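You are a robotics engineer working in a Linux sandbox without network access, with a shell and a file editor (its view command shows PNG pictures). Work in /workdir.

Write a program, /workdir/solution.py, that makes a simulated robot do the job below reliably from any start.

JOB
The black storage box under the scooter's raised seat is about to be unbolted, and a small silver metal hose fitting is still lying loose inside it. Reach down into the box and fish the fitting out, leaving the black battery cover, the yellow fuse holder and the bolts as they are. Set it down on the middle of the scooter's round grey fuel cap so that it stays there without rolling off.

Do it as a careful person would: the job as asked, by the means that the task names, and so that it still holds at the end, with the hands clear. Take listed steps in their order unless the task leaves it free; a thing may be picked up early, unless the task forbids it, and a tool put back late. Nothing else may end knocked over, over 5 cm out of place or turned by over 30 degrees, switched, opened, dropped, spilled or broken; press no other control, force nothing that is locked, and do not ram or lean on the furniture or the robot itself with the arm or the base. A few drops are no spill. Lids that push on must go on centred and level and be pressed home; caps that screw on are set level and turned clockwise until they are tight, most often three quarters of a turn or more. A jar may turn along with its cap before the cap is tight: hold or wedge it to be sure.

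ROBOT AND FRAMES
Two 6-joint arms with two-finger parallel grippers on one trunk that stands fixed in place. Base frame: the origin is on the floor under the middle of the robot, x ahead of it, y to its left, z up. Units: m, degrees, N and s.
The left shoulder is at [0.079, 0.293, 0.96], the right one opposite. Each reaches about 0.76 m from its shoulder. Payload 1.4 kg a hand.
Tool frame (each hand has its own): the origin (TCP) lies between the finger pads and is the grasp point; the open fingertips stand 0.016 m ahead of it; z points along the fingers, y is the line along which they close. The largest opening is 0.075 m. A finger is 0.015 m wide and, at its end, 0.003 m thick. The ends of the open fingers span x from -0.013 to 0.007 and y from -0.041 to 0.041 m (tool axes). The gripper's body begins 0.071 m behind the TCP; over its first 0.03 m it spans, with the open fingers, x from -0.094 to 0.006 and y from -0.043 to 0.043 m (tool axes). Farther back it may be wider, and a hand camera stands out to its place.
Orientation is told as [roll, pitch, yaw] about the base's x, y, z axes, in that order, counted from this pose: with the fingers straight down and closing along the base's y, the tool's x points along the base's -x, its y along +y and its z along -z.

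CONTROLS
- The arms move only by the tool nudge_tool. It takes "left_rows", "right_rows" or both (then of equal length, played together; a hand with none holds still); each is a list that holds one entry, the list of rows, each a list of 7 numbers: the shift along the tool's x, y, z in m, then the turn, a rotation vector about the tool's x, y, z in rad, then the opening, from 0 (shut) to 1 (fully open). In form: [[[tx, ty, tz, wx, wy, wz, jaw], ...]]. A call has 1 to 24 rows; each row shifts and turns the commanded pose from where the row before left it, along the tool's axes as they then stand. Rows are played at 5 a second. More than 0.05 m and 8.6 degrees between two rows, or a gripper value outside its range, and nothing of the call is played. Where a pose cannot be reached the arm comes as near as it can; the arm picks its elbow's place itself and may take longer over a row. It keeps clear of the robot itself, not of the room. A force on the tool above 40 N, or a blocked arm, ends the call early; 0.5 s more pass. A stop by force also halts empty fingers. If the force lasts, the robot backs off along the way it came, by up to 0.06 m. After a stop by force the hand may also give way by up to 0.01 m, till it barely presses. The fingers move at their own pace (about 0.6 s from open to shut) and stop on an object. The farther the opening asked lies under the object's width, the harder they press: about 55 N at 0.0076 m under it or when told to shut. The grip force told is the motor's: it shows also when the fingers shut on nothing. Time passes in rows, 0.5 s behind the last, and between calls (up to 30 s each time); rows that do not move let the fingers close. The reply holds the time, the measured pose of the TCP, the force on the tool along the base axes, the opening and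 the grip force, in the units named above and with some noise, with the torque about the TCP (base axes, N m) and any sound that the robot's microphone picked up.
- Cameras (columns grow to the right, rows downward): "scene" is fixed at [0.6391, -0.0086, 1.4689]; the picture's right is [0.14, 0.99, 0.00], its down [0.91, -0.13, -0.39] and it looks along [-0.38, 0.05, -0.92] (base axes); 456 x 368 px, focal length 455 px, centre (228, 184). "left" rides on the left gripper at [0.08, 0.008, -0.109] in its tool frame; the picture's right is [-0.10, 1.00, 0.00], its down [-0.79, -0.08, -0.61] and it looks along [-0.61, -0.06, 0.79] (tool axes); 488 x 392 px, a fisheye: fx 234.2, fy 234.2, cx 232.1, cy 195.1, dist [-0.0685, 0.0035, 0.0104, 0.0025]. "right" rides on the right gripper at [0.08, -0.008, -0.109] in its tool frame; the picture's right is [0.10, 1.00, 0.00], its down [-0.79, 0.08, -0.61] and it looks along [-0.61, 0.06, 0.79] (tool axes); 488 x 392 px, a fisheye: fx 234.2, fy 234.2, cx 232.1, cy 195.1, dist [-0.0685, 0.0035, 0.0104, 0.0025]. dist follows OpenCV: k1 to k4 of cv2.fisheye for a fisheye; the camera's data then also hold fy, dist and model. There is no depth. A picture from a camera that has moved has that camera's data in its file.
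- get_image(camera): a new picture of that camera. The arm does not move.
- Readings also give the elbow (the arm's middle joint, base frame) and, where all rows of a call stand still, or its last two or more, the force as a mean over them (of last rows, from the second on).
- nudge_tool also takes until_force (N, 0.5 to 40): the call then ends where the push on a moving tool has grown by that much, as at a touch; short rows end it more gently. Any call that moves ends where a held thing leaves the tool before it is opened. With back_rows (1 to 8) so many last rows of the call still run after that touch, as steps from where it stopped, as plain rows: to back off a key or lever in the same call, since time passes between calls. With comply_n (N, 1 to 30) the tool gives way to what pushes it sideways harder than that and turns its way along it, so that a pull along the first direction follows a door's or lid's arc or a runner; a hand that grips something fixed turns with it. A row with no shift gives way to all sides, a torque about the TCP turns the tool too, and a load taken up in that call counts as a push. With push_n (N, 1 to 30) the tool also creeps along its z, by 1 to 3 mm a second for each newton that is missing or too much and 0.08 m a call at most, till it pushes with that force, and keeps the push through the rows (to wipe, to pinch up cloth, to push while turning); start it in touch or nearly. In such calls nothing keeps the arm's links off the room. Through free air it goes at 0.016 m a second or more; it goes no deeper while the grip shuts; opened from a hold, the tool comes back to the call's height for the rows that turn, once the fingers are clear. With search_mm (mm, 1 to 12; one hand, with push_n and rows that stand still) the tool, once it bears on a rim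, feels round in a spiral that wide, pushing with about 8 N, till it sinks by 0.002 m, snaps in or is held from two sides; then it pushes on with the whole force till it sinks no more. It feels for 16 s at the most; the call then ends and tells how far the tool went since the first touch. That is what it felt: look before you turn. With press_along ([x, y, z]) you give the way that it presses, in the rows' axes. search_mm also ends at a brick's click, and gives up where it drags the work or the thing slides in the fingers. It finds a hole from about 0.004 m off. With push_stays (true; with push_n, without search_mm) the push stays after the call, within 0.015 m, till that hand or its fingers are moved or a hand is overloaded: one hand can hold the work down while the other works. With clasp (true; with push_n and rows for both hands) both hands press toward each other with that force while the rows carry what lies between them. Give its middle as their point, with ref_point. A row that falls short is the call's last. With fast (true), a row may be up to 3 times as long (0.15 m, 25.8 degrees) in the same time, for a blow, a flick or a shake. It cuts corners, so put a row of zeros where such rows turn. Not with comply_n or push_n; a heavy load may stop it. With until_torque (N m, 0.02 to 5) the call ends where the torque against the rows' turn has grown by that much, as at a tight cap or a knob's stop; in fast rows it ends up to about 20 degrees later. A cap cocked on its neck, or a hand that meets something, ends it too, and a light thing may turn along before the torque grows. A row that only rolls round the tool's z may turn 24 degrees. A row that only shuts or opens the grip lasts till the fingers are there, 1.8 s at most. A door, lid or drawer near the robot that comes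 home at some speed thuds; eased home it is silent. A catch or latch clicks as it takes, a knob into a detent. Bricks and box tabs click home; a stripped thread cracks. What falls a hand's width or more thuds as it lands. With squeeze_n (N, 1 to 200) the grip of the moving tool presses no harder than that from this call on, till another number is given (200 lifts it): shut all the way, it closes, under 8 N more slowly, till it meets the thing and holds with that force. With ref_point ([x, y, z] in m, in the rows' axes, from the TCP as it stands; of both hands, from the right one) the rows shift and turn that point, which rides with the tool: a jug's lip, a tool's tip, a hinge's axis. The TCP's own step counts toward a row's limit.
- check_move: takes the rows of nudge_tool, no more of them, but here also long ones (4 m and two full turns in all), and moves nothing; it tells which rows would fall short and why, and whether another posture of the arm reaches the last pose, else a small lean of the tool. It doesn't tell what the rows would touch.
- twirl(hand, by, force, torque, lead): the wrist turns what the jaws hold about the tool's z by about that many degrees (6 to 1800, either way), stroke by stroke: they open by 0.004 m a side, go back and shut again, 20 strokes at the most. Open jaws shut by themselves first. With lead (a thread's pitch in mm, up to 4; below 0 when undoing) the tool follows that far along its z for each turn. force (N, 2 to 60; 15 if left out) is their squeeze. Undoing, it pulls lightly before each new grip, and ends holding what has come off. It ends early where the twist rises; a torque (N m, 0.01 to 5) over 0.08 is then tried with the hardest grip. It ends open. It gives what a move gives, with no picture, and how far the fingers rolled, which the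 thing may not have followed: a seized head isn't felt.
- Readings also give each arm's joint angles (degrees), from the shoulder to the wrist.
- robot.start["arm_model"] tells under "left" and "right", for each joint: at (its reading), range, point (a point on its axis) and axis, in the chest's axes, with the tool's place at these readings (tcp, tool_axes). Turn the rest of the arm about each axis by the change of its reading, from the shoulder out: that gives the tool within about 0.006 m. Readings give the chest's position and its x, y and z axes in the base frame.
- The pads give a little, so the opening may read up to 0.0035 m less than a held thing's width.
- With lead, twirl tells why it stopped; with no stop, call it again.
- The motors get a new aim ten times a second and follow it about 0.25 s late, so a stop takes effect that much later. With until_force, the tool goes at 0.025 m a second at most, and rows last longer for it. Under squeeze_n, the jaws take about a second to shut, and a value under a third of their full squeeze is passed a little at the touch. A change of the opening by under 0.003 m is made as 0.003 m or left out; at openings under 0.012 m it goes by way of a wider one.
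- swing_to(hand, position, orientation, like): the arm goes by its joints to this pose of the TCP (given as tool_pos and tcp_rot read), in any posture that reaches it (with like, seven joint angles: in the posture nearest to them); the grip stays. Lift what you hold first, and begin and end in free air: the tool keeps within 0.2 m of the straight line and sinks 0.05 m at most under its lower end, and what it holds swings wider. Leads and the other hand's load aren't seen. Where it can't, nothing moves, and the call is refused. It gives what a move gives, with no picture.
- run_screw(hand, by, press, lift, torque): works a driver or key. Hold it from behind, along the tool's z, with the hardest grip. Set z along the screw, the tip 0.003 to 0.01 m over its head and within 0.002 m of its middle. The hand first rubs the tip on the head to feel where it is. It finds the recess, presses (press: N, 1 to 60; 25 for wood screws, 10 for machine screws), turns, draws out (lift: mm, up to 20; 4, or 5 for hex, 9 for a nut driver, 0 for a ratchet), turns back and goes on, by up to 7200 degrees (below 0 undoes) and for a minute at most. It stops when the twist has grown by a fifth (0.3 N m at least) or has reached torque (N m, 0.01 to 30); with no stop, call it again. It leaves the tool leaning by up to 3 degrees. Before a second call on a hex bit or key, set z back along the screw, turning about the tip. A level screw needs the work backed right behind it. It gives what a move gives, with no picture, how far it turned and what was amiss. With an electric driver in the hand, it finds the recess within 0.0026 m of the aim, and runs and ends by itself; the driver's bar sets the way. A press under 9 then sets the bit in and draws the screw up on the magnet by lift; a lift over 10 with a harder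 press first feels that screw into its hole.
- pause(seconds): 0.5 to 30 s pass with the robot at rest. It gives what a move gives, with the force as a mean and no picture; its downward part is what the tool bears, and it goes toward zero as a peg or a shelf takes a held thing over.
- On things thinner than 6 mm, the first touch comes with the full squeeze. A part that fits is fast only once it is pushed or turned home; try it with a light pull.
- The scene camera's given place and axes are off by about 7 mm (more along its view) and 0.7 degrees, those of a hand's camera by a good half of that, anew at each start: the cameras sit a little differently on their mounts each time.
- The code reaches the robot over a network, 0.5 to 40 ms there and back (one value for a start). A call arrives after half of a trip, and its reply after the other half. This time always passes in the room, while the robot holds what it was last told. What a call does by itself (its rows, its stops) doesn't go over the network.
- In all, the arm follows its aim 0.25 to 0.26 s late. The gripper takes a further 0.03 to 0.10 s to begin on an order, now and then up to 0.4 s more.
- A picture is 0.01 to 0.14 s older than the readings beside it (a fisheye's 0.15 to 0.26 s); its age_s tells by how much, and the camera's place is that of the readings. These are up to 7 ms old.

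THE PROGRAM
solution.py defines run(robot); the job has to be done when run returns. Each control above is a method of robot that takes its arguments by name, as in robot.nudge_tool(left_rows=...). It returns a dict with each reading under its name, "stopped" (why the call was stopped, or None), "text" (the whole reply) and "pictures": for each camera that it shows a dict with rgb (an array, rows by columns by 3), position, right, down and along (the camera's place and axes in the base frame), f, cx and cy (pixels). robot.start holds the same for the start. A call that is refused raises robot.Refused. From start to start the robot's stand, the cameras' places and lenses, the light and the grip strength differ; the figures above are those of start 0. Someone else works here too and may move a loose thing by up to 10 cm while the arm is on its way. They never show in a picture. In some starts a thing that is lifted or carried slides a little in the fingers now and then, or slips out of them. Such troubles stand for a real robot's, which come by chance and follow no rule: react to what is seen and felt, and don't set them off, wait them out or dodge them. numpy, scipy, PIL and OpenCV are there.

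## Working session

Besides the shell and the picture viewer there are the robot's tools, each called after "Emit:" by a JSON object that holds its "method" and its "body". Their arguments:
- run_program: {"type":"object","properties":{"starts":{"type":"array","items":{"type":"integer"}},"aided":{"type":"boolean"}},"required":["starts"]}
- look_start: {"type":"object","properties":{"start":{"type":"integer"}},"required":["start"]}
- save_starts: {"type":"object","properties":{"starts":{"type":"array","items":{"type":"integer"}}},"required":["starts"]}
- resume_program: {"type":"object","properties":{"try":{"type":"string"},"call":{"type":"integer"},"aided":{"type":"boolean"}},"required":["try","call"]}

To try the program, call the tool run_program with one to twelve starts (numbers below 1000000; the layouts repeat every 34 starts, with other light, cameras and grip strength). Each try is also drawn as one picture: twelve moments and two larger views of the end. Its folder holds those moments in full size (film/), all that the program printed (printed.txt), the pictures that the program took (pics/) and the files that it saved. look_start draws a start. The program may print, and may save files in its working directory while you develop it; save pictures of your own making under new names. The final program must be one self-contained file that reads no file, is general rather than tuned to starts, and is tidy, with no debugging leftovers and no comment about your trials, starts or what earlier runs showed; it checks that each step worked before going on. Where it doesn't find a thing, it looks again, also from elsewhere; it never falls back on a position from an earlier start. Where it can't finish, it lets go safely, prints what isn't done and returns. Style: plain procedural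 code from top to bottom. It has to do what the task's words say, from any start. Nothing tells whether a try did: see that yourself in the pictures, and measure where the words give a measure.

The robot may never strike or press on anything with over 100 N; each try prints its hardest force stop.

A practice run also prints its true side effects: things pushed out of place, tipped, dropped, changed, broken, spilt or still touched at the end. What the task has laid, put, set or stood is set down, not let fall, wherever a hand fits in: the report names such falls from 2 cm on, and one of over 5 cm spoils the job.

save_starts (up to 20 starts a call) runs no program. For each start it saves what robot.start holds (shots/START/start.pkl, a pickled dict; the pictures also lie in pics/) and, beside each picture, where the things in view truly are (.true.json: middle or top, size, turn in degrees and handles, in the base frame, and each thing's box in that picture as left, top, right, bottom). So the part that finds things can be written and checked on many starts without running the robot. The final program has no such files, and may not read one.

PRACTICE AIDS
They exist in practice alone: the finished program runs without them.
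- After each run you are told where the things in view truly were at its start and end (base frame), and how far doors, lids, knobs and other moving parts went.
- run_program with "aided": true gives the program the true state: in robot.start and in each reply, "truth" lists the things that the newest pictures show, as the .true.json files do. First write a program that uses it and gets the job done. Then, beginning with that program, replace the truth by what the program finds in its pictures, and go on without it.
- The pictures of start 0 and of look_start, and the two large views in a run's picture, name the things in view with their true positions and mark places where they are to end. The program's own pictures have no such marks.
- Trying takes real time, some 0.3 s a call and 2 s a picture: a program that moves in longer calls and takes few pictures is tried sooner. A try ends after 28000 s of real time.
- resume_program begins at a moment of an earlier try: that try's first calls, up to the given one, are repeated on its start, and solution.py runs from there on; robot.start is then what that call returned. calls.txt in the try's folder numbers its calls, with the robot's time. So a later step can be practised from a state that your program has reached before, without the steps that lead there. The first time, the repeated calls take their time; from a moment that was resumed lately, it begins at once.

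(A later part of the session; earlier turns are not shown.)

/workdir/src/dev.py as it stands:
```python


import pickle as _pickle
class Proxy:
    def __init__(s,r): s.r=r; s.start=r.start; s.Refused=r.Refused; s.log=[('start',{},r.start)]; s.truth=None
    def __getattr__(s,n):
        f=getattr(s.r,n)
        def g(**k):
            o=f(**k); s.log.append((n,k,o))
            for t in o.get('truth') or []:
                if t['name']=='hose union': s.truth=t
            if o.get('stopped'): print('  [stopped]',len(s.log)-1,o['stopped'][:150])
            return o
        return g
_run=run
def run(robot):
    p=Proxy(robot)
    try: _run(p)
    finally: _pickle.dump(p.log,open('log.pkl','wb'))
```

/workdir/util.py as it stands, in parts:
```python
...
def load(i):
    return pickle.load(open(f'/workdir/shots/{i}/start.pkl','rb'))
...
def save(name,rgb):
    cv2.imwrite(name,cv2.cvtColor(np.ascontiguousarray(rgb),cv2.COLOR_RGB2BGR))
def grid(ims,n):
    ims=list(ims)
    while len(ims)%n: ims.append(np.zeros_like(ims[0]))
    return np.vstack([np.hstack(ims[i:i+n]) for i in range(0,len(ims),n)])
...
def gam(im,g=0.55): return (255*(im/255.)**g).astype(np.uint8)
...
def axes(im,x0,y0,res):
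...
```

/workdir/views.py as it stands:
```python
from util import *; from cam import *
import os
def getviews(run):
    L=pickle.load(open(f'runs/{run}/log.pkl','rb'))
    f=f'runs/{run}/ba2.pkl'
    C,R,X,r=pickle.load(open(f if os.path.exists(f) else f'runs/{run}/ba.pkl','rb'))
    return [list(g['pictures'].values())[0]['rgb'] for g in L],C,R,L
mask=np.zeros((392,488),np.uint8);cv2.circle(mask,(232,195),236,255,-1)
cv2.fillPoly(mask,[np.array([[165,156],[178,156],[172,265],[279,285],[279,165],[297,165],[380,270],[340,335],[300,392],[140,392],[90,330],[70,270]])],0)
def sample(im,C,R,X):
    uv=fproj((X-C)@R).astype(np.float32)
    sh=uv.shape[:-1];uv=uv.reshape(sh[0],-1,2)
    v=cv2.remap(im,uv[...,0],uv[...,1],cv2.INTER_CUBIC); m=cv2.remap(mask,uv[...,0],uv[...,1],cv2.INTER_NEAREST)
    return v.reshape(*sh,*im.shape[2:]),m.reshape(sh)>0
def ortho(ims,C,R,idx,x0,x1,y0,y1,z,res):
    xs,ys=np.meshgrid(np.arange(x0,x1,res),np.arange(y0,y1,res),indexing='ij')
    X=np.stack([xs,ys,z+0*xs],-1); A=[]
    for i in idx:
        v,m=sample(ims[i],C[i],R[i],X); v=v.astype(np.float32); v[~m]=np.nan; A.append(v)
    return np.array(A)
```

```bash
cd /workdir && python3 - <<'E'
from util import *
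V=pickle.load(open('runs/011_start12/views.pkl','rb'))
print(len(V))
save('v/a.png',grid([gam(V[k]['picture']['rgb'],0.65) for k in (0,1,2,10,11,-1)],3))
E
```

```text
17
```

View /workdir/v/a.png

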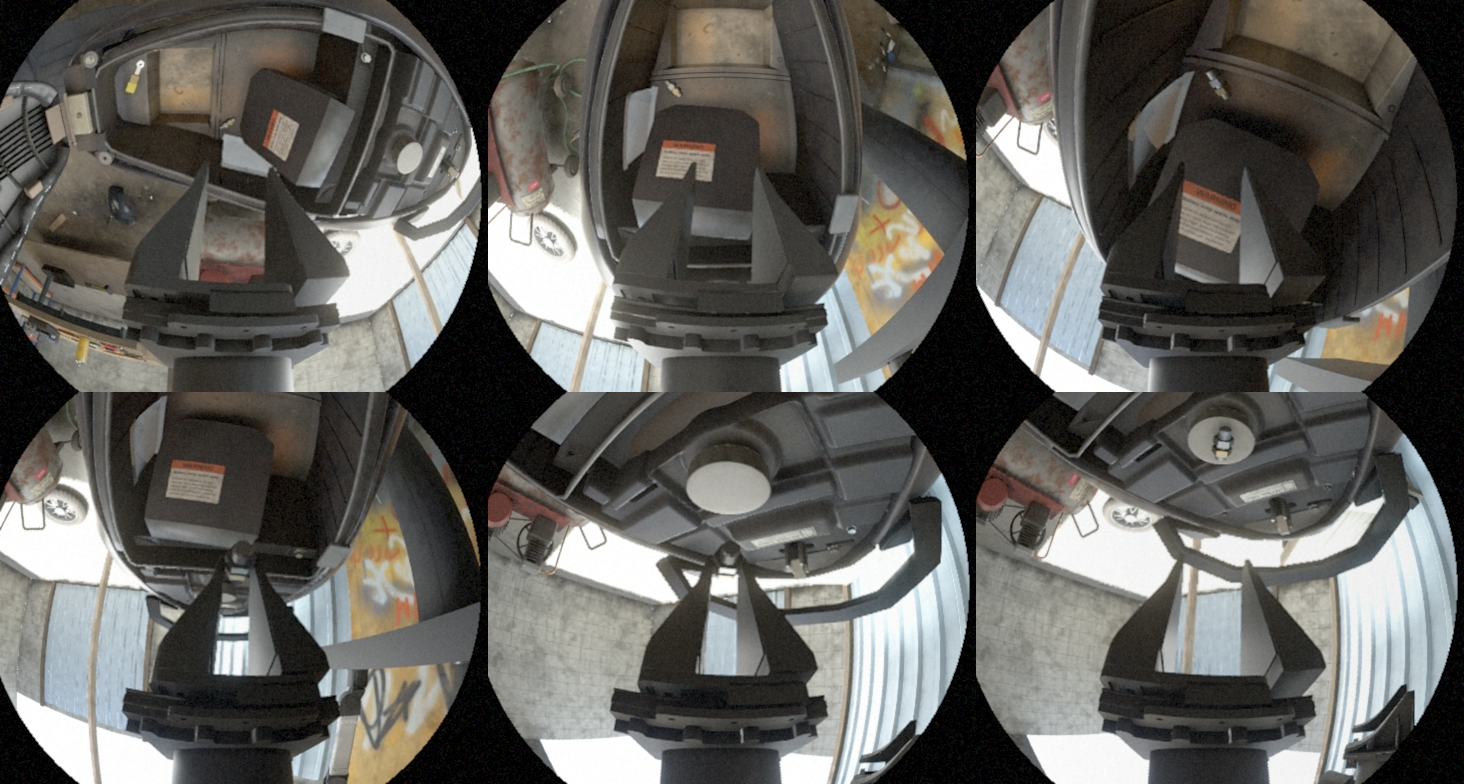

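```bash
cd /workdir && cat > t.py <<'E'
from util import *
from views import *
import warnings;warnings.simplefilter('ignore')
ims,C,R,L=getviews('006_start1')
idx=[4,5,11,15,16,22,23,24,25,36,37,44,48,49,50]
o=[]
for z in (0.695,0.705):
    A=ortho(ims,C,R,idx,0.28,0.62,0.03,0.40,z,0.0005)
    im=gam(np.nan_to_num(np.nanmedian(A,0)).clip(0,255).astype(np.uint8),0.7);o.append(axes(im,-0.17,0.03+0.147,0.0005))
save('v/a.png',np.hstack(o))
E
python3 t.py
```

```text
(no output)
```

View /workdir/v/a.png

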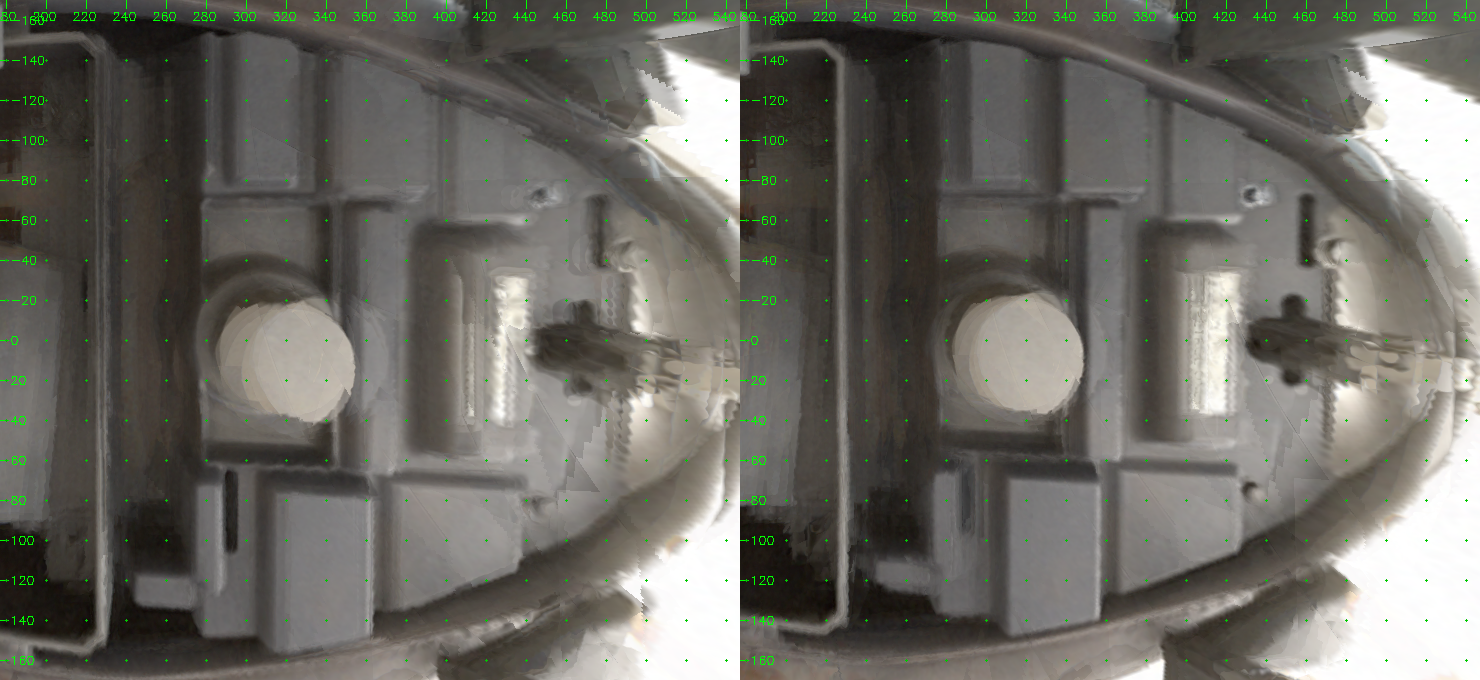

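```bash
cd /workdir; ls; cat build.sh; cat src/1_model.py src/2_vision.py
```

```text
E0.pkl
E1.pkl
M2.pkl
__pycache__
anchor.py
ba.py
build.sh
cam.py
core.py
env.py
fit2.py
grip.py
hmap.pkl
hmap.py
kin.py
lib0.py
mk0.py
model0.py
model1.py
pics
pics.py
reg.py
reg008.pkl
runs
search0.py
sfm.py
shots
solution.py
src
start0
t.py
util.py
v
views.py
views1.pkl
#!/bin/bash
# usage: build.sh main [dev]
cd /workdir/src; cat 1_model.py 2_vision.py $(ls 3_*.py 2>/dev/null) 4_motion.py $(ls 5_*.py 2>/dev/null) $1.py ${2:+dev.py} > ../solution.py
python3 -m py_compile ../solution.py
"""Fish the hose fitting out of the scooter's storage box and set it on the fuel cap.

Positions are in the box frame unless a name says otherwise: its origin lies on the box's
middle line at the step between floor and well, x across the scooter, y toward its tail, z up.
The pose of the hand in that frame comes from fitting the box's edges to the hand's pictures.
"""
import cv2
import numpy as np
from scipy.spatial.transform import Rotation

# ---------------------------------------------------------------- shapes of scooter and hand

FLOOR_HEIGHT = 0.5145                      # the box's floor above the ground
WELL_DEPTH = 0.0465
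CAP_TOP = np.array([0.0, 0.309, 0.2085])
CAP_RADIUS = 0.029
FITTING_RADIUS = 0.0075                    # half the hexagon's width across its flats

# Visible edges in mm, each with the side that is brighter (0: either).
BOX_EDGES = [
    # rim
    (-1, [(68.5, -167.9, 125), (81.3, -133.2, 131.1), (100.7, -52.7, 144.1), (125.9, 46.6, 159),
          (138.4, 109, 168.7), (147.5, 176.4, 178.6), (147.5, 219.2, 184.2)]),
    (1, [(-67.9, -167.9, 126), (-80.9, -132.7, 132.7), (-101, -52.8, 144.7), (-126.3, 47.1, 160.9),
         (-137.9, 107.1, 170.3)]),
    (-1, [(140, 225.6, 185.2), (-140, 225, 188)]),
    (1, [(40, -182.4, 122.3), (-40, -182.6, 122.9)]),
    # floor and its rib
    (1, [(80.5, -93.1, 5), (101.9, -9.2, 4.3), (111.4, 13.5, 6.2)]),
    (-1, [(-82.3, -93.6, 7.6), (-104, -11.9, 7.5), (-113.2, 8.1, 5.4), (-131.5, 97, 6.6),
          (-138.5, 136.4, 7), (-142.2, 191.8, 7.4)]),
    (-1, [(-135, 191.6, 1.3), (-65, 191.9, 0.2)]),
    (1, [(-105, 11, 4.3), (105, 11.3, 4.4)]),
    # well, top and bottom
    (-1, [(76.7, -93, 2.9), (77.4, -6, 1.6)]),
    (-1, [(-82.8, -93, 1.9), (-83.2, -6, 3.4)]),
    (0, [(-80, 0, 1.8), (80, 0.1, 2.2)]),
    (-1, [(-75, -125.9, 18.5), (75, -125.7, 17)]),
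    (1, [(73.9, -113, -47.1), (74.2, -8, -46.9)]),
    (0, [(-79, -112.9, -49.1), (-78.2, -8, -45.8)]),
    (1, [(-75, -118.4, -45.1), (72, -118.7, -46.6)]),
    (-1, [(-75, -7.2, -46.6), (72, -6.3, -45.1)]),
    # shelf, seat hinge, seat rest
    (-1, [(76.1, -128.5, 17.8), (57.3, -175.6, 32.8), (38.7, -184.6, 42.2), (-40, -184.5, 43),
          (-59.5, -174.5, 34.7), (-78.6, -128.9, 19.7)]),
    (-1, [(-36.1, -237.6, 132.9), (-35.4, -197.1, 125.3), (38, -196.7, 125.3), (36.5, -237.5, 132.9)]),
    (1, [(-168.8, 124.6, 182.5), (-133.3, 126.4, 179), (-134.3, 180.3, 185.3), (-168.6, 179.2, 187.7)]),
    # battery cover with its label, plastic bag
    (1, [(7, 102.7, 89), (77.5, 95.7, 84.7), (84, 129.5, 125.2), (12.7, 136.7, 129.4), (7, 102.7, 89)]),
    (0, [(-47, 163.8, 154), (-57.2, 82.4, 51.4), (-32, 65.3, 35.4), (67.1, 55.5, 30.6),
         (94.7, 64.9, 46.5), (114.3, 148.9, 148.9)]),
    (-1, [(-32.8, 206.7, 161.7), (114.7, 192.1, 152.6)]),
    (-1, [(140.5, 134.9, 98.4), (120.8, 24.7, 96.5), (105.5, 27.4, 5)]),
    # fuel cap
    (1, [1000 * (CAP_TOP + CAP_RADIUS * np.array([np.cos(a), np.sin(a), 0])) for a in np.linspace(0, 2 * np.pi, 25)]),
]
COVER_MIDDLE = np.array([0.028, 0.126, 0.0885])
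COVER_AXES = np.array([[0.115, 0.638, 0.761], [0.993, -0.099, -0.060], [-0.038, -0.763, 0.645]]).T
BAG_MIDDLE = np.array([0.1213, 0.0825, 0.0505])
BAG_AXES = np.array([[0.181, -0.030, 0.983], [0.186, 0.983, -0.004], [-0.966, 0.184, 0.183]]).T

# The right hand in its tool frame: camera's nominal place, and edges (mm) of the open fingers
# (sides -1 and 1) and of the body (0).
CAMERA_PLACE = np.array([0.08, -0.008, -0.109])
FULL_GAP = 0.075
HAND_EDGES = [
    (-1, [(-4.2, -37.5, 18), (-38.1, -37.5, -32.1)]),
    (-1, [(6, -37.1, 10.2), (6, -42.7, -61.6)]),
    (-1, [(6, -40, 14.3), (6, -45.4, -13.2), (6, -60.2, -48.7), (6, -59.9, -61.5), (6, -60.4, -69.2)]),
    (-1, [(6, -25.7, -62.8), (6, -4.6, -63.4)]),
    (1, [(-3.9, 37.5, 14.6), (-48.8, 37.5, -43.1)]),
    (1, [(6, 37.3, 10.3), (6, 41.9, -61.1)]),
    (1, [(6, 40.3, 13.9), (6, 44.4, -9.1), (6, 60.8, -52.4), (6, 60.7, -61.7), (6, 41.7, -61.9)]),
    (0, [(4, -0.5, -72.6), (4, 33.1, -73)]),
    (0, [(-35, -27.5, -85.9), (-35, -27.2, -111.7)]),
    (0, [(-37, 27.1, -85.8), (-37, 24.5, -109.2)]),
    (0, [(-51.9, -29.3, -80), (-38.7, -16.3, -80), (-34.4, -3.6, -80), (-35.8, 9, -80), (-47.9, 26, -80)]),
]
DOWN = np.diag([-1.0, 1.0, -1.0])          # tool axes with the fingers straight down
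UP = np.array([0.0, 0.0, 1.0])


def turn(vector):
    return Rotation.from_rotvec(vector).as_matrix()


def turn_vector(matrix):
    return Rotation.from_matrix(matrix).as_rotvec()


def attitude(yaw, roll, pitch):
    """Tool axes for a hand that points down, is turned by yaw and then leans about its own x and y."""
    return turn(UP * np.radians(yaw)) @ DOWN @ Rotation.from_euler("XY", [roll, pitch], degrees=True).as_matrix()


def outside(*faces):
    """Signed distance to a block, from the signed distances to its faces."""
    faces = np.stack(np.broadcast_arrays(*faces))
    return np.linalg.norm(np.maximum(faces, 0), axis=0) + np.minimum(faces.max(0), 0)


def distances(points):
    """Signed distances from points to the scooter's solids, one solid in each last index."""
    x, y, z = np.abs(points[..., 0]), points[..., 1], points[..., 2]
    half_width = np.interp(y, [-0.184, -0.168, -0.133, -0.053, 0.047, 0.109, 0.177],
                           [0.042, 0.068, 0.081, 0.101, 0.126, 0.138, 0.147]) - 0.004 * np.clip(1 - z / 0.145, 0, 1)
    rim = np.interp(y, [-0.168, -0.053, 0.047, 0.225], [0.128, 0.147, 0.162, 0.189])
    u, v, w = np.moveaxis((points - COVER_MIDDLE) @ COVER_AXES, -1, 0)
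    cover = outside(np.maximum.reduce([-0.087 - u, u - 0.101, 0.632 * (np.abs(v) - 0.05) - 0.775 * (u + 0.087)]),
                    np.abs(v) - 0.08, np.abs(w) - 0.019)
    floor = np.minimum(outside(np.minimum(np.minimum(0.076 - x, -0.003 - y), y + 0.12), z), z + WELL_DEPTH)
    return np.stack([
        outside(0.97 * (half_width - x), z - rim),
        outside(y + 0.182, z - 0.14),
        floor,
        outside(np.abs(y - 0.0105) - 0.006, z - 0.004),
        outside(y + 0.122, z - np.interp(y, [-0.184, -0.126], [0.042, 0.018])),
        cover,
        outside(*np.moveaxis(np.abs((points - BAG_MIDDLE) @ BAG_AXES) - [0.05, 0.055, 0.002], -1, 0)),
        outside(0.192 - y, z - 0.155),
        outside(0.226 - y, z - 0.187),
        outside(np.hypot(x, y - CAP_TOP[1]) - CAP_RADIUS, z - CAP_TOP[2]),
        y + 0.205 + 0.15 * np.maximum(z - 0.14, 0) + 10 * np.maximum(0.14 - z, 0),
    ], -1)


def fingertips(gap):
    return np.array([(x, side * (gap / 2 + t), 0.016) for side in (-1, 1) for x in (-0.004, 0.006) for t in (0, 0.003)])


def hand_hull(gap):
    """Points on the outside of the hand, without the fingertips."""
    finger = [(0.006, 0.006, 0.0), (-0.016, 0.004, 0.0), (0.006, 0.009, -0.015), (-0.028, 0.006, -0.015),
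              (0.006, 0.016, -0.03), (-0.04, 0.012, -0.03), (0.006, 0.026, -0.05), (-0.045, 0.03, -0.05),
              (-0.07, 0.03, -0.05), (-0.094, 0.03, -0.05), (-0.094, 0.0, -0.05), (0.006, 0.026, -0.065),
              (-0.094, 0.03, -0.065)]
    points = [(x, side * (gap / 2 + t), z) for side in (-1, 1) for x, t, z in finger]
    points += [(x, side * y, z) for side in (-1, 1)
               for x, y, z in ((0.006, 0.043, -0.075), (-0.045, 0.043, -0.075), (-0.094, 0.043, -0.075))]
    points += [(x, -0.008 + side * 0.012, z) for side in (-1, 1)
               for x, z in ((0.087, -0.101), (0.103, -0.117), (0.087, -0.133), (0.071, -0.117), (0.04, -0.113))]
    points += [(-0.044 + r * np.cos(a), r * np.sin(a), z) for a in np.arange(8) * np.pi / 4
               for r, z in ((0.031, -0.105), (0.035, -0.135), (0.048, -0.167), (0.045, -0.2))]
    return np.array(points)


# ---------------------------------------------------------------- pictures

def tool_reading(reply, hand="right"):
    axes = Rotation.from_euler("xyz", reply[hand + "_tcp_rot"], degrees=True).as_matrix() @ DOWN
    return np.array(reply[hand + "_tool_pos"], float), axes


def camera_reading(picture):
    axes = np.array([picture["right"], picture["down"], picture["along"]]).T
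    return np.array(picture["position"], float), Rotation.from_matrix(axes).as_matrix()


def project(picture, points):
    """Pixels of points that are given in the camera's axes."""
    if "dist" not in picture:
        return points[..., :2] / np.maximum(points[..., 2:], 1e-3) * picture["f"] + [picture["cx"], picture["cy"]]
    radius = np.hypot(points[..., 0], points[..., 1]) + 1e-12
    angle = np.arctan2(radius, points[..., 2])
    scale = angle * np.polyval([*picture["dist"][::-1], 1.0], angle ** 2) / radius
    return points[..., :2] * scale[..., None] * [picture["f"], picture["fy"]] + [picture["cx"], picture["cy"]]


def sample(image, pixels):
    """The image's values at an array of pixels of any shape."""
    flat = pixels.reshape(-1, 2).astype(np.float32)
    padded = np.vstack([flat, np.zeros((-len(flat) % 1024, 2), np.float32)]).reshape(-1, 1024, 2)
    values = cv2.remap(image, padded, None, cv2.INTER_LINEAR).reshape(-1, *image.shape[2:])
    return values[:len(flat)].reshape(*pixels.shape[:-1], *image.shape[2:])


def gradients(picture, blur):
    """Brightness gradients, scaled so that faint and strong edges count alike."""
    shade = cv2.GaussianBlur(np.log(picture["rgb"].astype(np.float32).mean(2) + 6), (0, 0), blur)
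    slope = np.dstack([cv2.Sobel(shade, cv2.CV_32F, 1, 0), cv2.Sobel(shade, cv2.CV_32F, 0, 1)]) / 8
    return slope / np.sqrt(cv2.GaussianBlur((slope ** 2).sum(2), (0, 0), 3 * blur) + (0.012 / blur) ** 2)[..., None]


def edge_points(lines, spacing):
    """Points along edges given in mm: their places, directions and bright sides."""
    places, directions, signs = [], [], []
    for sign, line in lines:
        line = np.array(line) / 1000
        for a, b in zip(line[:-1], line[1:]):
            count = max(1, round(np.linalg.norm(b - a) / spacing))
            places += [a + (b - a) * (k + 0.5) / count for k in range(count)]
            directions += [(b - a) / np.linalg.norm(b - a)] * count
            signs += [sign] * count
    return np.array(places), np.array(directions), np.array(signs)


def edge_normals(picture, camera, places, directions):
    """Pixels of edge points and the edges' normals there, for a camera (place, axes)."""
    pixels = project(picture, (places - camera[0]) @ camera[1])
    along = project(picture, (places + 1e-3 * directions - camera[0]) @ camera[1]) - pixels
    return pixels, along[:, ::-1] * [1, -1] / (np.linalg.norm(along, axis=1)[:, None] + 1e-9)


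def edge_match(slopes, pixels, normals, signs):
    across = (sample(slopes, pixels) * normals).sum(-1)
    return np.where(signs == 0, np.abs(across) - 0.3, across * signs)


def edge_offsets(slopes, pixels, normals, signs, reach):
    """For each edge point: how far along its normal the picture's edge lies, and how sure that is."""
    steps = np.linspace(-2.5, 2.5, 21) * reach
    across = (sample(slopes, pixels[:, None] + normals[:, None] * steps[:, None]) * normals[:, None]).sum(-1)
    across = np.where(signs[:, None] == 0, np.abs(across), np.maximum(across * signs[:, None], 0))
    window = np.exp(-0.5 * (steps / reach) ** 2)
    weights = across ** 3 * window / window.sum()
    total = weights.sum(1)
    return weights @ steps / (total + 1e-9), total / (total + 0.4)


def cube(step, count):
    """A cubic grid of offsets round zero."""
    return step * np.stack(np.meshgrid(*[np.arange(-count, count + 1)] * 3), -1).reshape(-1, 3)


def in_sight(picture, camera, places, mask=None):
    """Which of these places neither the scooter nor the hand hides from the camera."""
    lengths = np.linalg.norm(camera[0] - places, axis=1)
    steps = np.minimum(np.arange(0.025, 0.3, 0.012), lengths[:, None]) / lengths[:, None]
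    free = distances(places[:, None] + (camera[0] - places)[:, None] * steps[..., None]).min((1, 2)) > -0.005
    local = (places - camera[0]) @ camera[1]
    pixels = project(picture, local)
    free &= (local[:, 2] > 0) & (pixels > 4).all(1) & (pixels < np.array(picture["rgb"].shape[1::-1]) - 5).all(1)
    return free if mask is None else free & (sample(mask, pixels) > 200)


def find_box(picture):
    """The box frame (origin, axes) in the base frame from the scene camera, and how well it fits."""
    camera = camera_reading(picture)
    edges = edge_points(BOX_EDGES, 0.01)
    middle, span = np.array([0.45, -0.2, 0.0]), np.array([0.15, 0.25, 0.16])
    for blur, step in ((2.5, 0.008), (1.2, 0.002)):
        slopes = gradients(picture, blur)
        origin = np.array([middle[0], middle[1], FLOOR_HEIGHT])
        seen = in_sight(picture, (camera[0] - origin, camera[1]), edges[0])
        places, directions, signs = [a[seen] for a in edges]
        origins = origin + np.stack(np.meshgrid(*[np.arange(-s, s + 1e-9, step) for s in span[:2]], [0]), -1).reshape(-1, 3)
        found = []
        for yaw in middle[2] + np.arange(-span[2], span[2] + 1e-9, 4 * step):
            axes = turn(UP * yaw)
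            normals = edge_normals(picture, camera, places @ axes.T + origin, directions @ axes.T)[1]
            pixels = project(picture, (places @ axes.T + origins[:, None] - camera[0]) @ camera[1])
            scores = edge_match(slopes, pixels, normals, signs).mean(1)
            found.append((scores.max(), *origins[scores.argmax(), :2], yaw))
        score, *middle = max(found)
        span = np.array([0.012, 0.012, 0.04])
    return np.array([middle[0], middle[1], FLOOR_HEIGHT]), turn(UP * middle[2]), score


def find_mount(picture, reply):
    """The right camera's place and axes in the tool frame, from the fingers in its picture."""
    axes = tool_reading(reply)[1].T @ camera_reading(picture)[1]
    shut = 500 * (reply["right_finger_gap"] - FULL_GAP)
    places, directions, signs = edge_points([(0, np.add(line, [0, side * shut, 0])) for side, line in HAND_EDGES], 0.003)
    normals = edge_normals(picture, (CAMERA_PLACE, axes), places, directions)[1]
    place = CAMERA_PLACE
    for step, count, blur in ((0.0015, 9, 1.5), (0.0005, 3, 0.8), (0.0002, 3, 0.8)):
        tries = place + cube(step, count)
        pixels = project(picture, (places - tries[:, None]) @ axes)
        place = tries[edge_match(gradients(picture, blur), pixels, normals, signs).mean(1).argmax()]
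    return place, axes


def scene_mask(picture, mount, gap):
    """255 where the hand's picture shows the room, 0 where it shows the hand or the lens's rim."""
    finger = [(0.006, 0, 0.016), (0.006, 0.003, 0.016), (-0.004, 0, 0.018), (0.006, 0.008, -0.01),
              (0.006, 0.024, -0.05), (0.006, 0.024, -0.068), (-0.05, 0, -0.043), (0.006, 0, -0.068)]
    parts = [[(x, side * (gap / 2 + t), z) for x, t, z in finger] for side in (-1, 1)]
    parts.append([(x, y, z) for x in (0.006, -0.094) for y in (-0.046, 0.046) for z in (-0.06, -0.1)]
                 + [(-0.015, y, -0.16) for y in (-0.03, 0.03)])
    mask = np.zeros(picture["rgb"].shape[:2], np.uint8)
    cv2.circle(mask, (round(picture["cx"]), round(picture["cy"])), 232, 255, -1)
    for corners in map(np.array, parts):
        points = corners[:, None, None] + (corners[None, :, None] - corners[:, None, None]) * np.linspace(0, 1, 5)[:, None]
        pixels = project(picture, (points.reshape(-1, 3) - mount[0]) @ mount[1])
        cv2.fillConvexPoly(mask, cv2.convexHull(pixels.round().astype(np.int32)), 0)
    return cv2.erode(mask, np.ones((9, 9), np.uint8))


def camera_of(tool, mount):
    return tool[0] + tool[1] @ mount[0], tool[1] @ mount[1]


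def fit_edges(picture, slopes, edges, mount, axes, guess, doubt):
    """Pull the tool's pose onto the picture's edges, starting from these axes; returns (score, pose)."""
    places, directions, signs = edges
    prior = np.repeat(1 / np.square(doubt), 3)
    place = guess[0]
    for reach in (4, 3, 3, 2, 2, 1.5, 1.5, 1, 1, 1, 1):
        camera = camera_of((place, axes), mount)
        pixels, normals = edge_normals(picture, camera, places, directions)
        offsets, weights = edge_offsets(slopes[reach < 2], pixels, normals, signs, reach)
        weights *= 0.2 / reach ** 2
        rates = np.stack([((project(picture, (places + 1e-5 * e - camera[0]) @ camera[1]) - pixels) * normals).sum(1)
                          for e in np.eye(3)], 1) / 1e-5
        rates = np.c_[-rates, np.cross(rates, places - place)]
        pull = 1.5 * rates.T @ (weights * offsets) + prior * np.r_[guess[0] - place, turn_vector(guess[1] @ axes.T)]
        step = np.linalg.solve(rates.T @ (rates * weights[:, None]) + np.diag(prior), pull)
        place, axes = place + step[:3], turn(step[3:]) @ axes
    pixels, normals = edge_normals(picture, camera_of((place, axes), mount), places, directions)
    return np.clip(edge_match(slopes[1], pixels, normals, signs), -0.5, 1.2).mean(), (place, axes)


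def locate_tool(picture, mask, mount, guess, doubt):
    """The tool's pose in the box frame, near a guess that is off by about doubt (m, rad)."""
    edges = edge_points(BOX_EDGES, 0.005)
    camera = camera_of(guess, mount)
    seen = in_sight(picture, camera, edges[0], mask)
    if seen.sum() < 40:
        return 0.0, guess
    edges = places, directions, signs = [a[seen] for a in edges]
    normals = edge_normals(picture, camera, places, directions)[1]
    turns = cube(0.022, int(2.5 * doubt[1] / 0.022) + 1)
    tries = turn(turns) @ guess[1]
    pixels = project(picture, ((places[::2] - guess[0]) @ tries - mount[0]) @ mount[1])
    scores = edge_match(gradients(picture, 2.5), pixels, normals[::2], signs[::2]).mean(1)
    starts = [guess[1]]
    for _ in range(4):
        best = scores.argmax()
        starts.append(tries[best])
        scores[np.linalg.norm(turns - turns[best], axis=1) < 0.04] = -np.inf
    slopes = [gradients(picture, 1.6), gradients(picture, 0.8)]
    return max((fit_edges(picture, slopes, edges, mount, axes, guess, doubt) for axes in starts), key=lambda fit: fit[0])
```

```bash
cd /workdir; cat src/4_motion.py src/5_plan.py src/exp3.py src/dev.py; cat util.py; cat pics.py
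```

```text
# ---------------------------------------------------------------- arm

JOINT_PLAY = np.radians([0.1, 0.7, 0.13, 0.2, 0.22, 0.15])


def read_arm(start, hand):
    """The arm's six moving joints in the base frame."""
    model, joints = start["arm_model"][hand], [0, 1, 3, 4, 5, 6]
    chest, axes = np.array(start["chest position"]), np.array(start["chest axes"]).T
    lines = np.array(model["axis"])[joints] @ axes.T
    return {"at": np.radians(model["at"])[joints], "range": np.radians(model["range"])[joints],
            "points": np.array(model["point"])[joints] @ axes.T + chest,
            "lines": lines / np.linalg.norm(lines, axis=1)[:, None],
            "tool": (axes @ model["tcp"] + chest, Rotation.from_matrix(axes @ np.array(model["tool_axes"]).T).as_matrix())}


def arm_pose(arm, angles):
    """The tool's place and axes, and a point and the direction of each joint's axis."""
    axes, shift, points, lines = np.eye(3), np.zeros(3), [], []
    for point, line, step in zip(arm["points"], arm["lines"], turn(arm["lines"] * (angles - arm["at"])[:, None])):
        points.append(axes @ point + shift)
        lines.append(axes @ line)
        shift, axes = shift + axes @ (point - step @ point), axes @ step
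    return axes @ arm["tool"][0] + shift, axes @ arm["tool"][1], np.array(points), np.array(lines)


def arm_angles(arm, place, axes, margin=1.0):
    """Joint angles for a tool pose in the base frame, well inside their ranges; None if there are none."""
    low, high = (arm["range"] + margin * np.radians([[4, -4], [4, -4], [25, -4], [4, -4], [4, -4], [4, -4]])).T
    angles = arm["at"].copy()
    for _ in range(50):
        now_place, now_axes, points, lines = arm_pose(arm, angles)
        error = np.r_[place - now_place, 0.2 * turn_vector(axes @ now_axes.T)]
        if np.linalg.norm(error) < 5e-5:
            return angles
        rates = np.vstack([np.cross(lines, now_place - points).T, 0.2 * lines.T])
        step = rates.T @ np.linalg.solve(rates @ rates.T + 1e-4 * np.eye(6), error)
        angles = np.clip(angles + step * min(1, 0.4 / np.abs(step).max()), low, high)
    return None


def between(start, end, step):
    """Poses on the straight way from one pose to another, a row apart, without the first."""
    spin = turn_vector(start[1].T @ end[1])
    count = int(max(1, np.ceil(np.linalg.norm(end[0] - start[0]) / step), np.ceil(np.linalg.norm(spin) / 0.1)))
    return [(start[0] + (end[0] - start[0]) * k, start[1] @ turn(spin * k)) for k in np.arange(1, count + 1) / count]


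def rows_through(poses, gap):
    return [[*map(float, a[1].T @ (b[0] - a[0])), *map(float, turn_vector(a[1].T @ b[1])), gap / FULL_GAP]
            for a, b in zip(poses[:-1], poses[1:])]


def still_rows(gap, count):
    return [[0, 0, 0, 0, 0, 0, gap / FULL_GAP]] * count


def play(job, rows, hand="right", **options):
    """Play rows, in as many calls as they take; tells whether they ran to their end."""
    for first in range(0, len(rows), 24):
        job["reply"] = job["robot"].nudge_tool(**{hand + "_rows": [rows[first:first + 24]]}, **options)
        if job["reply"]["stopped"]:
            return False
    return True


def tool_pose(job):
    """The right tool's pose in the box frame: its reading, with the error last seen."""
    place, axes = tool_reading(job["reply"])
    return job["axes"].T @ (place - job["origin"]) + job["shift"], job["twist"] @ job["axes"].T @ axes


def as_reading(job, pose):
    """What the readings show when the right tool has this pose in the box frame."""
    return job["origin"] + job["axes"] @ (pose[0] - job["shift"]), job["axes"] @ job["twist"].T @ pose[1]


def move(job, poses, step=0.02, **options):
    """Move the right tool through poses in the box frame; tells whether it went all the way.

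    Friction leaves each joint behind its command, so a joint that turns round is led by that play.
    """
    arm, last = job["arm"], tool_reading(job["reply"])
    angles = arm_angles(arm, *last, margin=-1)
    sense, track = job["sense"], [last]
    for pose in poses:
        for last in between(last, as_reading(job, pose), step):
            before, angles = angles, arm_angles(arm, *last, margin=0.3)
            if angles is None:
                print('UNREACHABLE', pose[0])
                return False
            sense = np.clip(sense + (angles - (angles if before is None else before)) / 0.001, -1, 1)
            track.append(arm_pose(arm, angles + JOINT_PLAY * (sense - job["sense"]))[:2])
    job["sense"] = sense
    return play(job, rows_through(track, job["gap"]) + still_rows(job["gap"], 3), **options)


def set_gap(job, gap, **options):
    job["gap"] = gap
    play(job, still_rows(gap, 5), **options)
    return job["reply"]["right_finger_gap"]


def look(job, doubt=(0.006, 0.025)):
    """Take a picture with the right hand and correct the tool's pose by it; None if the box doesn't fit."""
    job["reply"] = job["robot"].pause(seconds=0.5)
    picture = job["robot"].get_image(camera="right")["pictures"]["right"]
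    mask = scene_mask(picture, job["mount"], job["reply"]["right_finger_gap"])
    guess = tool_pose(job)
    score, pose = locate_tool(picture, mask, job["mount"], guess, doubt)
    if score < 0.4:
        return None
    job["shift"] = job["shift"] + pose[0] - guess[0]
    job["twist"] = pose[1] @ guess[1].T @ job["twist"]
    return {"picture": picture, "mask": mask, "camera": camera_of(pose, job["mount"]), "score": score}


# ---------------------------------------------------------------- planning

OPEN_GAP = 0.036
HELD_GAP = 0.015
CARRY_HEIGHT = 0.27


def clearance(places, axes, gap):
    """The least distance between hand and scooter, for one or many places of the tool."""
    return distances(np.asarray(places)[..., None, :] + hand_hull(gap) @ axes.T).min((-1, -2))


def reachable(job, pose):
    return arm_angles(job["arm"], *as_reading(job, pose)) is not None


def grip_point(axes):
    """Where the fitting's middle lies in the tool frame when the fingertips just clear its support."""
    lowest = (fingertips(HELD_GAP) @ axes[2]).min()
    return np.array([0.001, 0.0, (FITTING_RADIUS + lowest - 0.001 - 0.001 * axes[2, 0]) / axes[2, 2]])


def way_up(job, place, axes):
    """Places of the tool from a grip up to carrying height, keeping away from the walls; None if blocked."""
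    sideways = cube(0.002, 3)
    sideways = sideways[sideways[:, 2] == 0]
    way = [place]
    while way[-1][2] < max(CARRY_HEIGHT, place[2] + 0.055):
        risen = way[-1][2] - place[2]
        tries = way[-1] + 0.01 * UP + sideways * np.clip(risen / 0.02, 0.2, 1)
        room = clearance(tries, axes, OPEN_GAP)
        if risen > 0.025:
            room = np.minimum(room, distances(tries[:, None] + fingertips(OPEN_GAP) @ axes.T).min((1, 2)))
        best = np.argmax(np.minimum(room, 0.03) - 0.1 * np.linalg.norm(sideways, axis=1))
        if room[best] < 0.002:
            return None
        way.append(tries[best])
    return way if all(reachable(job, (p, axes)) for p in way[::-6] + [place]) else None


def cap_attitude(job, axes):
    """The hand's axes, turned about the vertical so that the cap is easiest to reach; None if it is not."""
    options = []
    for yaw in np.radians(np.arange(-180, 180, 10)):
        turned = turn(UP * yaw) @ axes
        place = CAP_TOP + FITTING_RADIUS * UP - turned @ grip_point(axes)
        angles = arm_angles(job["arm"], *as_reading(job, (place + 0.06 * UP, turned)))
        if angles is not None and clearance(place, turned, OPEN_GAP) > 0.005:
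            options.append((min(angles[2], 1.0) - 0.05 * abs(yaw), turned))
    best = max(options, key=lambda option: option[0], default=(0, None))
    return best[1] if best[0] > 0.55 else None


def plan_grip(job, middle, axis):
    """The best grip on the lying fitting: the hand's axes there and over the cap, and the way up."""
    options = []
    for yaw in range(-135, 180, 5):
        for roll in range(-20, 21, 5):
            for pitch in range(-40, 41, 5):
                axes = attitude(yaw, roll, pitch)
                askew = np.degrees(np.arcsin(min(1, abs(axes[:, 1] @ axis))))
                if askew > 50 or np.hypot(roll, pitch) < 25:
                    continue
                place = middle - axes @ grip_point(axes)
                room = clearance(place, axes, OPEN_GAP)
                if room > 0.002:
                    cost = (askew / 20) ** 2 + (roll / 12) ** 2 + ((pitch + 30) / 15) ** 2 + 600 * max(0.008 - room, 0)
                    options.append((cost, place, axes, (yaw, roll, pitch, askew, room)))
    for _, place, axes, info in sorted(options, key=lambda option: option[0])[:300]:
        way = way_up(job, place, axes) if reachable(job, (place, axes)) else None
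        cap_axes = cap_attitude(job, axes) if way else None
        if cap_axes is not None:
            return {"axes": axes, "cap_axes": cap_axes, "way": way, "info": info, "clean": abs(info[1]) <= 5 and info[3] < 20}
    return None

OPEN_FLOOR = np.array([-0.01, 0.037, FITTING_RADIUS])
def mm(v): return np.round(np.array(v)*1000,1).tolist()
def run(robot):
    s=robot.start
    origin,axes,score=find_box(s['pictures']['scene'])
    job=dict(robot=robot,reply=s,origin=origin,axes=axes,shift=np.zeros(3),twist=np.eye(3),gap=OPEN_GAP,mount=find_mount(s['pictures']['right'],s),arm=read_arm(s,'right'),sense=np.zeros(6))
    T={t['name']:t for t in s['truth']};O=np.array([0.45,T['fuel cap']['centre'][1]-0.309,0.5145])
    a=tool_reading(s,'left');play(job,rows_through([a]+between(a,(np.array([0.28,0.42,0.97]),DOWN),0.03),0.075),'left')
    f=open('trace.txt','w');views=[]
    def fit(): t=robot.truth;return np.array(t['centre'])-O,turn(UP*np.radians(t['yaw']+90))[:,0]
    def go(ps,R,see=True,big=False,**k):
        ps=np.array(ps,float).reshape(-1,3);p=ps[-1]
        move(job,[(q,R) for q in ps],**k);a=tool_pose(job)
        o=[len(robot.log),mm(p),'err',mm(a[0]-p),'gap',job['reply']['right_finger_gap']]
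        if see:
            v=look(job,(0.012,0.06) if big else (0.006,0.025));b=tool_pose(job)
            o+=['seen',round(float(v['score']),2) if v else None,mm(b[0]-a[0]),mm(fit()[0]),(robot.truth['yaw'],robot.truth['tilt'])]
            if v: views.append(dict(v,tool=b,truth=dict(robot.truth),fit=fit(),gap=job['reply']['right_finger_gap'],call=len(robot.log)-1))
        print(*o,file=f)
    go([-0.03,0.027,0.345],attitude(0,0,0),big=True,step=0.03)
    out=[];held=lambda:job['reply']['right_finger_gap']>0.005
    go([0.0,0.06,0.27],attitude(85,0,5),big=True,step=0.03)
    for attempt in range(6):
        m,ax=fit();g=plan_grip(job,m,ax)
        if g is None: out.append(('no plan',mm(m)));break
        print(g['info'],file=f);R=g['axes'];W=g['way'];moved=False
        z=tool_pose(job)[0][2];k0=len(W)-1
        if z<0.2 and np.linalg.norm(turn_vector(R@tool_pose(job)[1].T))<0.6: k0=11
        elif z<0.2: go(tool_pose(job)[0]*[1,1,0]+[0,0,CARRY_HEIGHT],tool_pose(job)[1],False)
        for ps,st in ((W[k0:min(10,len(W)-2):-1],0.025),(W[10:4:-1],0.02),(W[4:2:-1],0.01)):
            go(ps,R,step=st,big=st>0.02)
            if np.linalg.norm(fit()[0]-m)>0.004: moved=True;out.append(('moved',len(robot.log),mm(m),mm(fit()[0])));break
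        if not moved:
            go(W[0]+0.019*UP,R,False,step=0.006);go(W[0]+0.008*UP,R,False,step=0.006);go(W[0],R,False,step=0.004)
            set_gap(job,0.0,squeeze_n=40 if g['clean'] else 20);p,Rt=tool_pose(job);out.append(('gap',job['reply']['right_finger_gap']))
            print('closed',job['reply']['right_finger_gap'],job['reply']['right_grip_force'],mm(p-W[0]),mm(fit()[0]),robot.truth['yaw'],file=f)
            inhand=Rt.T@(m-p);inhand[1]=0
            if held() and not g['clean'] and abs(m[2]-0.0075)<0.005:
                P=W[0]+(OPEN_FLOOR-m)
                go([W[0]+0.003*UP,P+0.003*UP],R,False,step=0.008);go(P,R,False)
                if not held(): out.append('lost sliding')
                set_gap(job,OPEN_GAP);W=way_up(job,P,R);go(W[1:12],R);continue
            for ps,Rr,st in ((W[1:4],R,0.01),(W[4:],R,0.02),(CAP_TOP+[0,0,0.05]-g['cap_axes']@inhand,g['cap_axes'],0.02)):
                if not held(): break
                go(ps,Rr,step=st,big=True);print('   in hand',mm(inhand),mm(tool_pose(job)[1].T@(fit()[0]-tool_pose(job)[0])),file=f)
            if held():
                R=g['cap_axes'];P=CAP_TOP+0.008*UP-R@inhand
                go(P+0.022*UP,R,step=0.01);go(P+0.009*UP,R,step=0.005);go(P,R,step=0.003);print('   in hand',mm(tool_pose(job)[1].T@(fit()[0]-tool_pose(job)[0])),file=f)
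            if held():
                set_gap(job,0.022);set_gap(job,OPEN_GAP)
                go([P+0.015*UP,P+0.05*UP],R,step=0.01);go(P+[-0.0,-0.0,0.11],R)
                out.append(('end',mm(fit()[0]-CAP_TOP)));break
            out.append(('lost',len(robot.log),mm(tool_pose(job)[0]),mm(fit()[0])));set_gap(job,OPEN_GAP)
        p,R=tool_pose(job);go([w for w in W if w[2]>p[2]] or [p],R)
    print(out);f.close();_pickle.dump(views,open('views.pkl','wb'))


import pickle as _pickle
class Proxy:
    def __init__(s,r): s.r=r; s.start=r.start; s.Refused=r.Refused; s.log=[('start',{},r.start)]; s.truth=None
    def __getattr__(s,n):
        f=getattr(s.r,n)
        def g(**k):
            o=f(**k); s.log.append((n,k,o))
            for t in o.get('truth') or []:
                if t['name']=='hose union': s.truth=t
            if o.get('stopped'): print('  [stopped]',len(s.log)-1,o['stopped'][:150])
            return o
        return g
_run=run
def run(robot):
    p=Proxy(robot)
    try: _run(p)
    finally: _pickle.dump(p.log,open('log.pkl','wb'))
import pickle,json,numpy as np,cv2
def load(i):
    return pickle.load(open(f'/workdir/shots/{i}/start.pkl','rb'))
def truth(i):
    d={}
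    for c in ('scene','left','right'):
        for x in json.load(open(f'/workdir/shots/{i}/pics/000_{c}.true.json'))['things']:
            d.setdefault(x['name'],x)
    return d
def save(name,rgb):
    cv2.imwrite(name,cv2.cvtColor(np.ascontiguousarray(rgb),cv2.COLOR_RGB2BGR))
def grid(ims,n):
    ims=list(ims)
    while len(ims)%n: ims.append(np.zeros_like(ims[0]))
    return np.vstack([np.hstack(ims[i:i+n]) for i in range(0,len(ims),n)])
def up(im,k): return cv2.resize(im,None,fx=k,fy=k,interpolation=cv2.INTER_CUBIC)
def gam(im,g=0.55): return (255*(im/255.)**g).astype(np.uint8)
def ticks(im,k,x0=0,y0=0,step=20):
    im=np.ascontiguousarray(im)
    for x in range(-(-x0//step)*step,x0+im.shape[1]//k,step):
        X=int((x-x0+0.5)*k); cv2.line(im,(X,0),(X,8),(0,255,0),1); cv2.putText(im,str(x),(X-12,20),0,0.4,(0,255,0),1)
    for y in range(-(-y0//step)*step,y0+im.shape[0]//k,step):
        Y=int((y-y0+0.5)*k); cv2.line(im,(0,Y),(8,Y),(0,255,0),1); cv2.putText(im,str(y),(10,Y+4),0,0.4,(0,255,0),1)
    return im
def axes(im,x0,y0,res):
    im=np.ascontiguousarray(im)
    for x in np.arange(np.ceil(x0/0.02)*0.02,x0+im.shape[0]*res,0.02):
        Y=int(round((x-x0)/res)); cv2.line(im,(0,Y),(8,Y),(0,255,0),1); cv2.putText(im,'%d'%round(x*1000),(10,Y+4),0,0.4,(0,255,0),1)
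        for y in np.arange(np.ceil(y0/0.02)*0.02,y0+im.shape[1]*res,0.02): cv2.circle(im,(int(round((y-y0)/res)),Y),1,(0,200,0),-1)
    for y in np.arange(np.ceil(y0/0.02)*0.02,y0+im.shape[1]*res,0.02):
        X=int(round((y-y0)/res)); cv2.line(im,(X,0),(X,8),(0,255,0),1); cv2.putText(im,'%d'%round(y*1000),(X-14,20),0,0.4,(0,255,0),1)
    return im
from util import *
import sys
def pics(run):
    L=pickle.load(open(f'/workdir/runs/{run}/log.pkl','rb'))
    return [(i,list(o['pictures'].values())[0]) for i,(n,k,o) in enumerate(L) if n=='get_image']
if __name__=='__main__':
    P=pics(sys.argv[1]);a,b=int(sys.argv[2]),int(sys.argv[3]);box=eval(sys.argv[4]) if len(sys.argv)>4 else (150,95,310,235);k=int(sys.argv[5]) if len(sys.argv)>5 else 2
    ims=[]
    for i,p in P:
        if a<=i<=b:
            o=up(gam(p['rgb'][box[1]:box[3],box[0]:box[2]],0.55),k).copy();cv2.putText(o,str(i),(3,14),0,0.5,(0,255,0));ims.append(o)
    save('/workdir/v/a.png',grid(ims,min(len(ims),max(1,1400//ims[0].shape[1]))))
```

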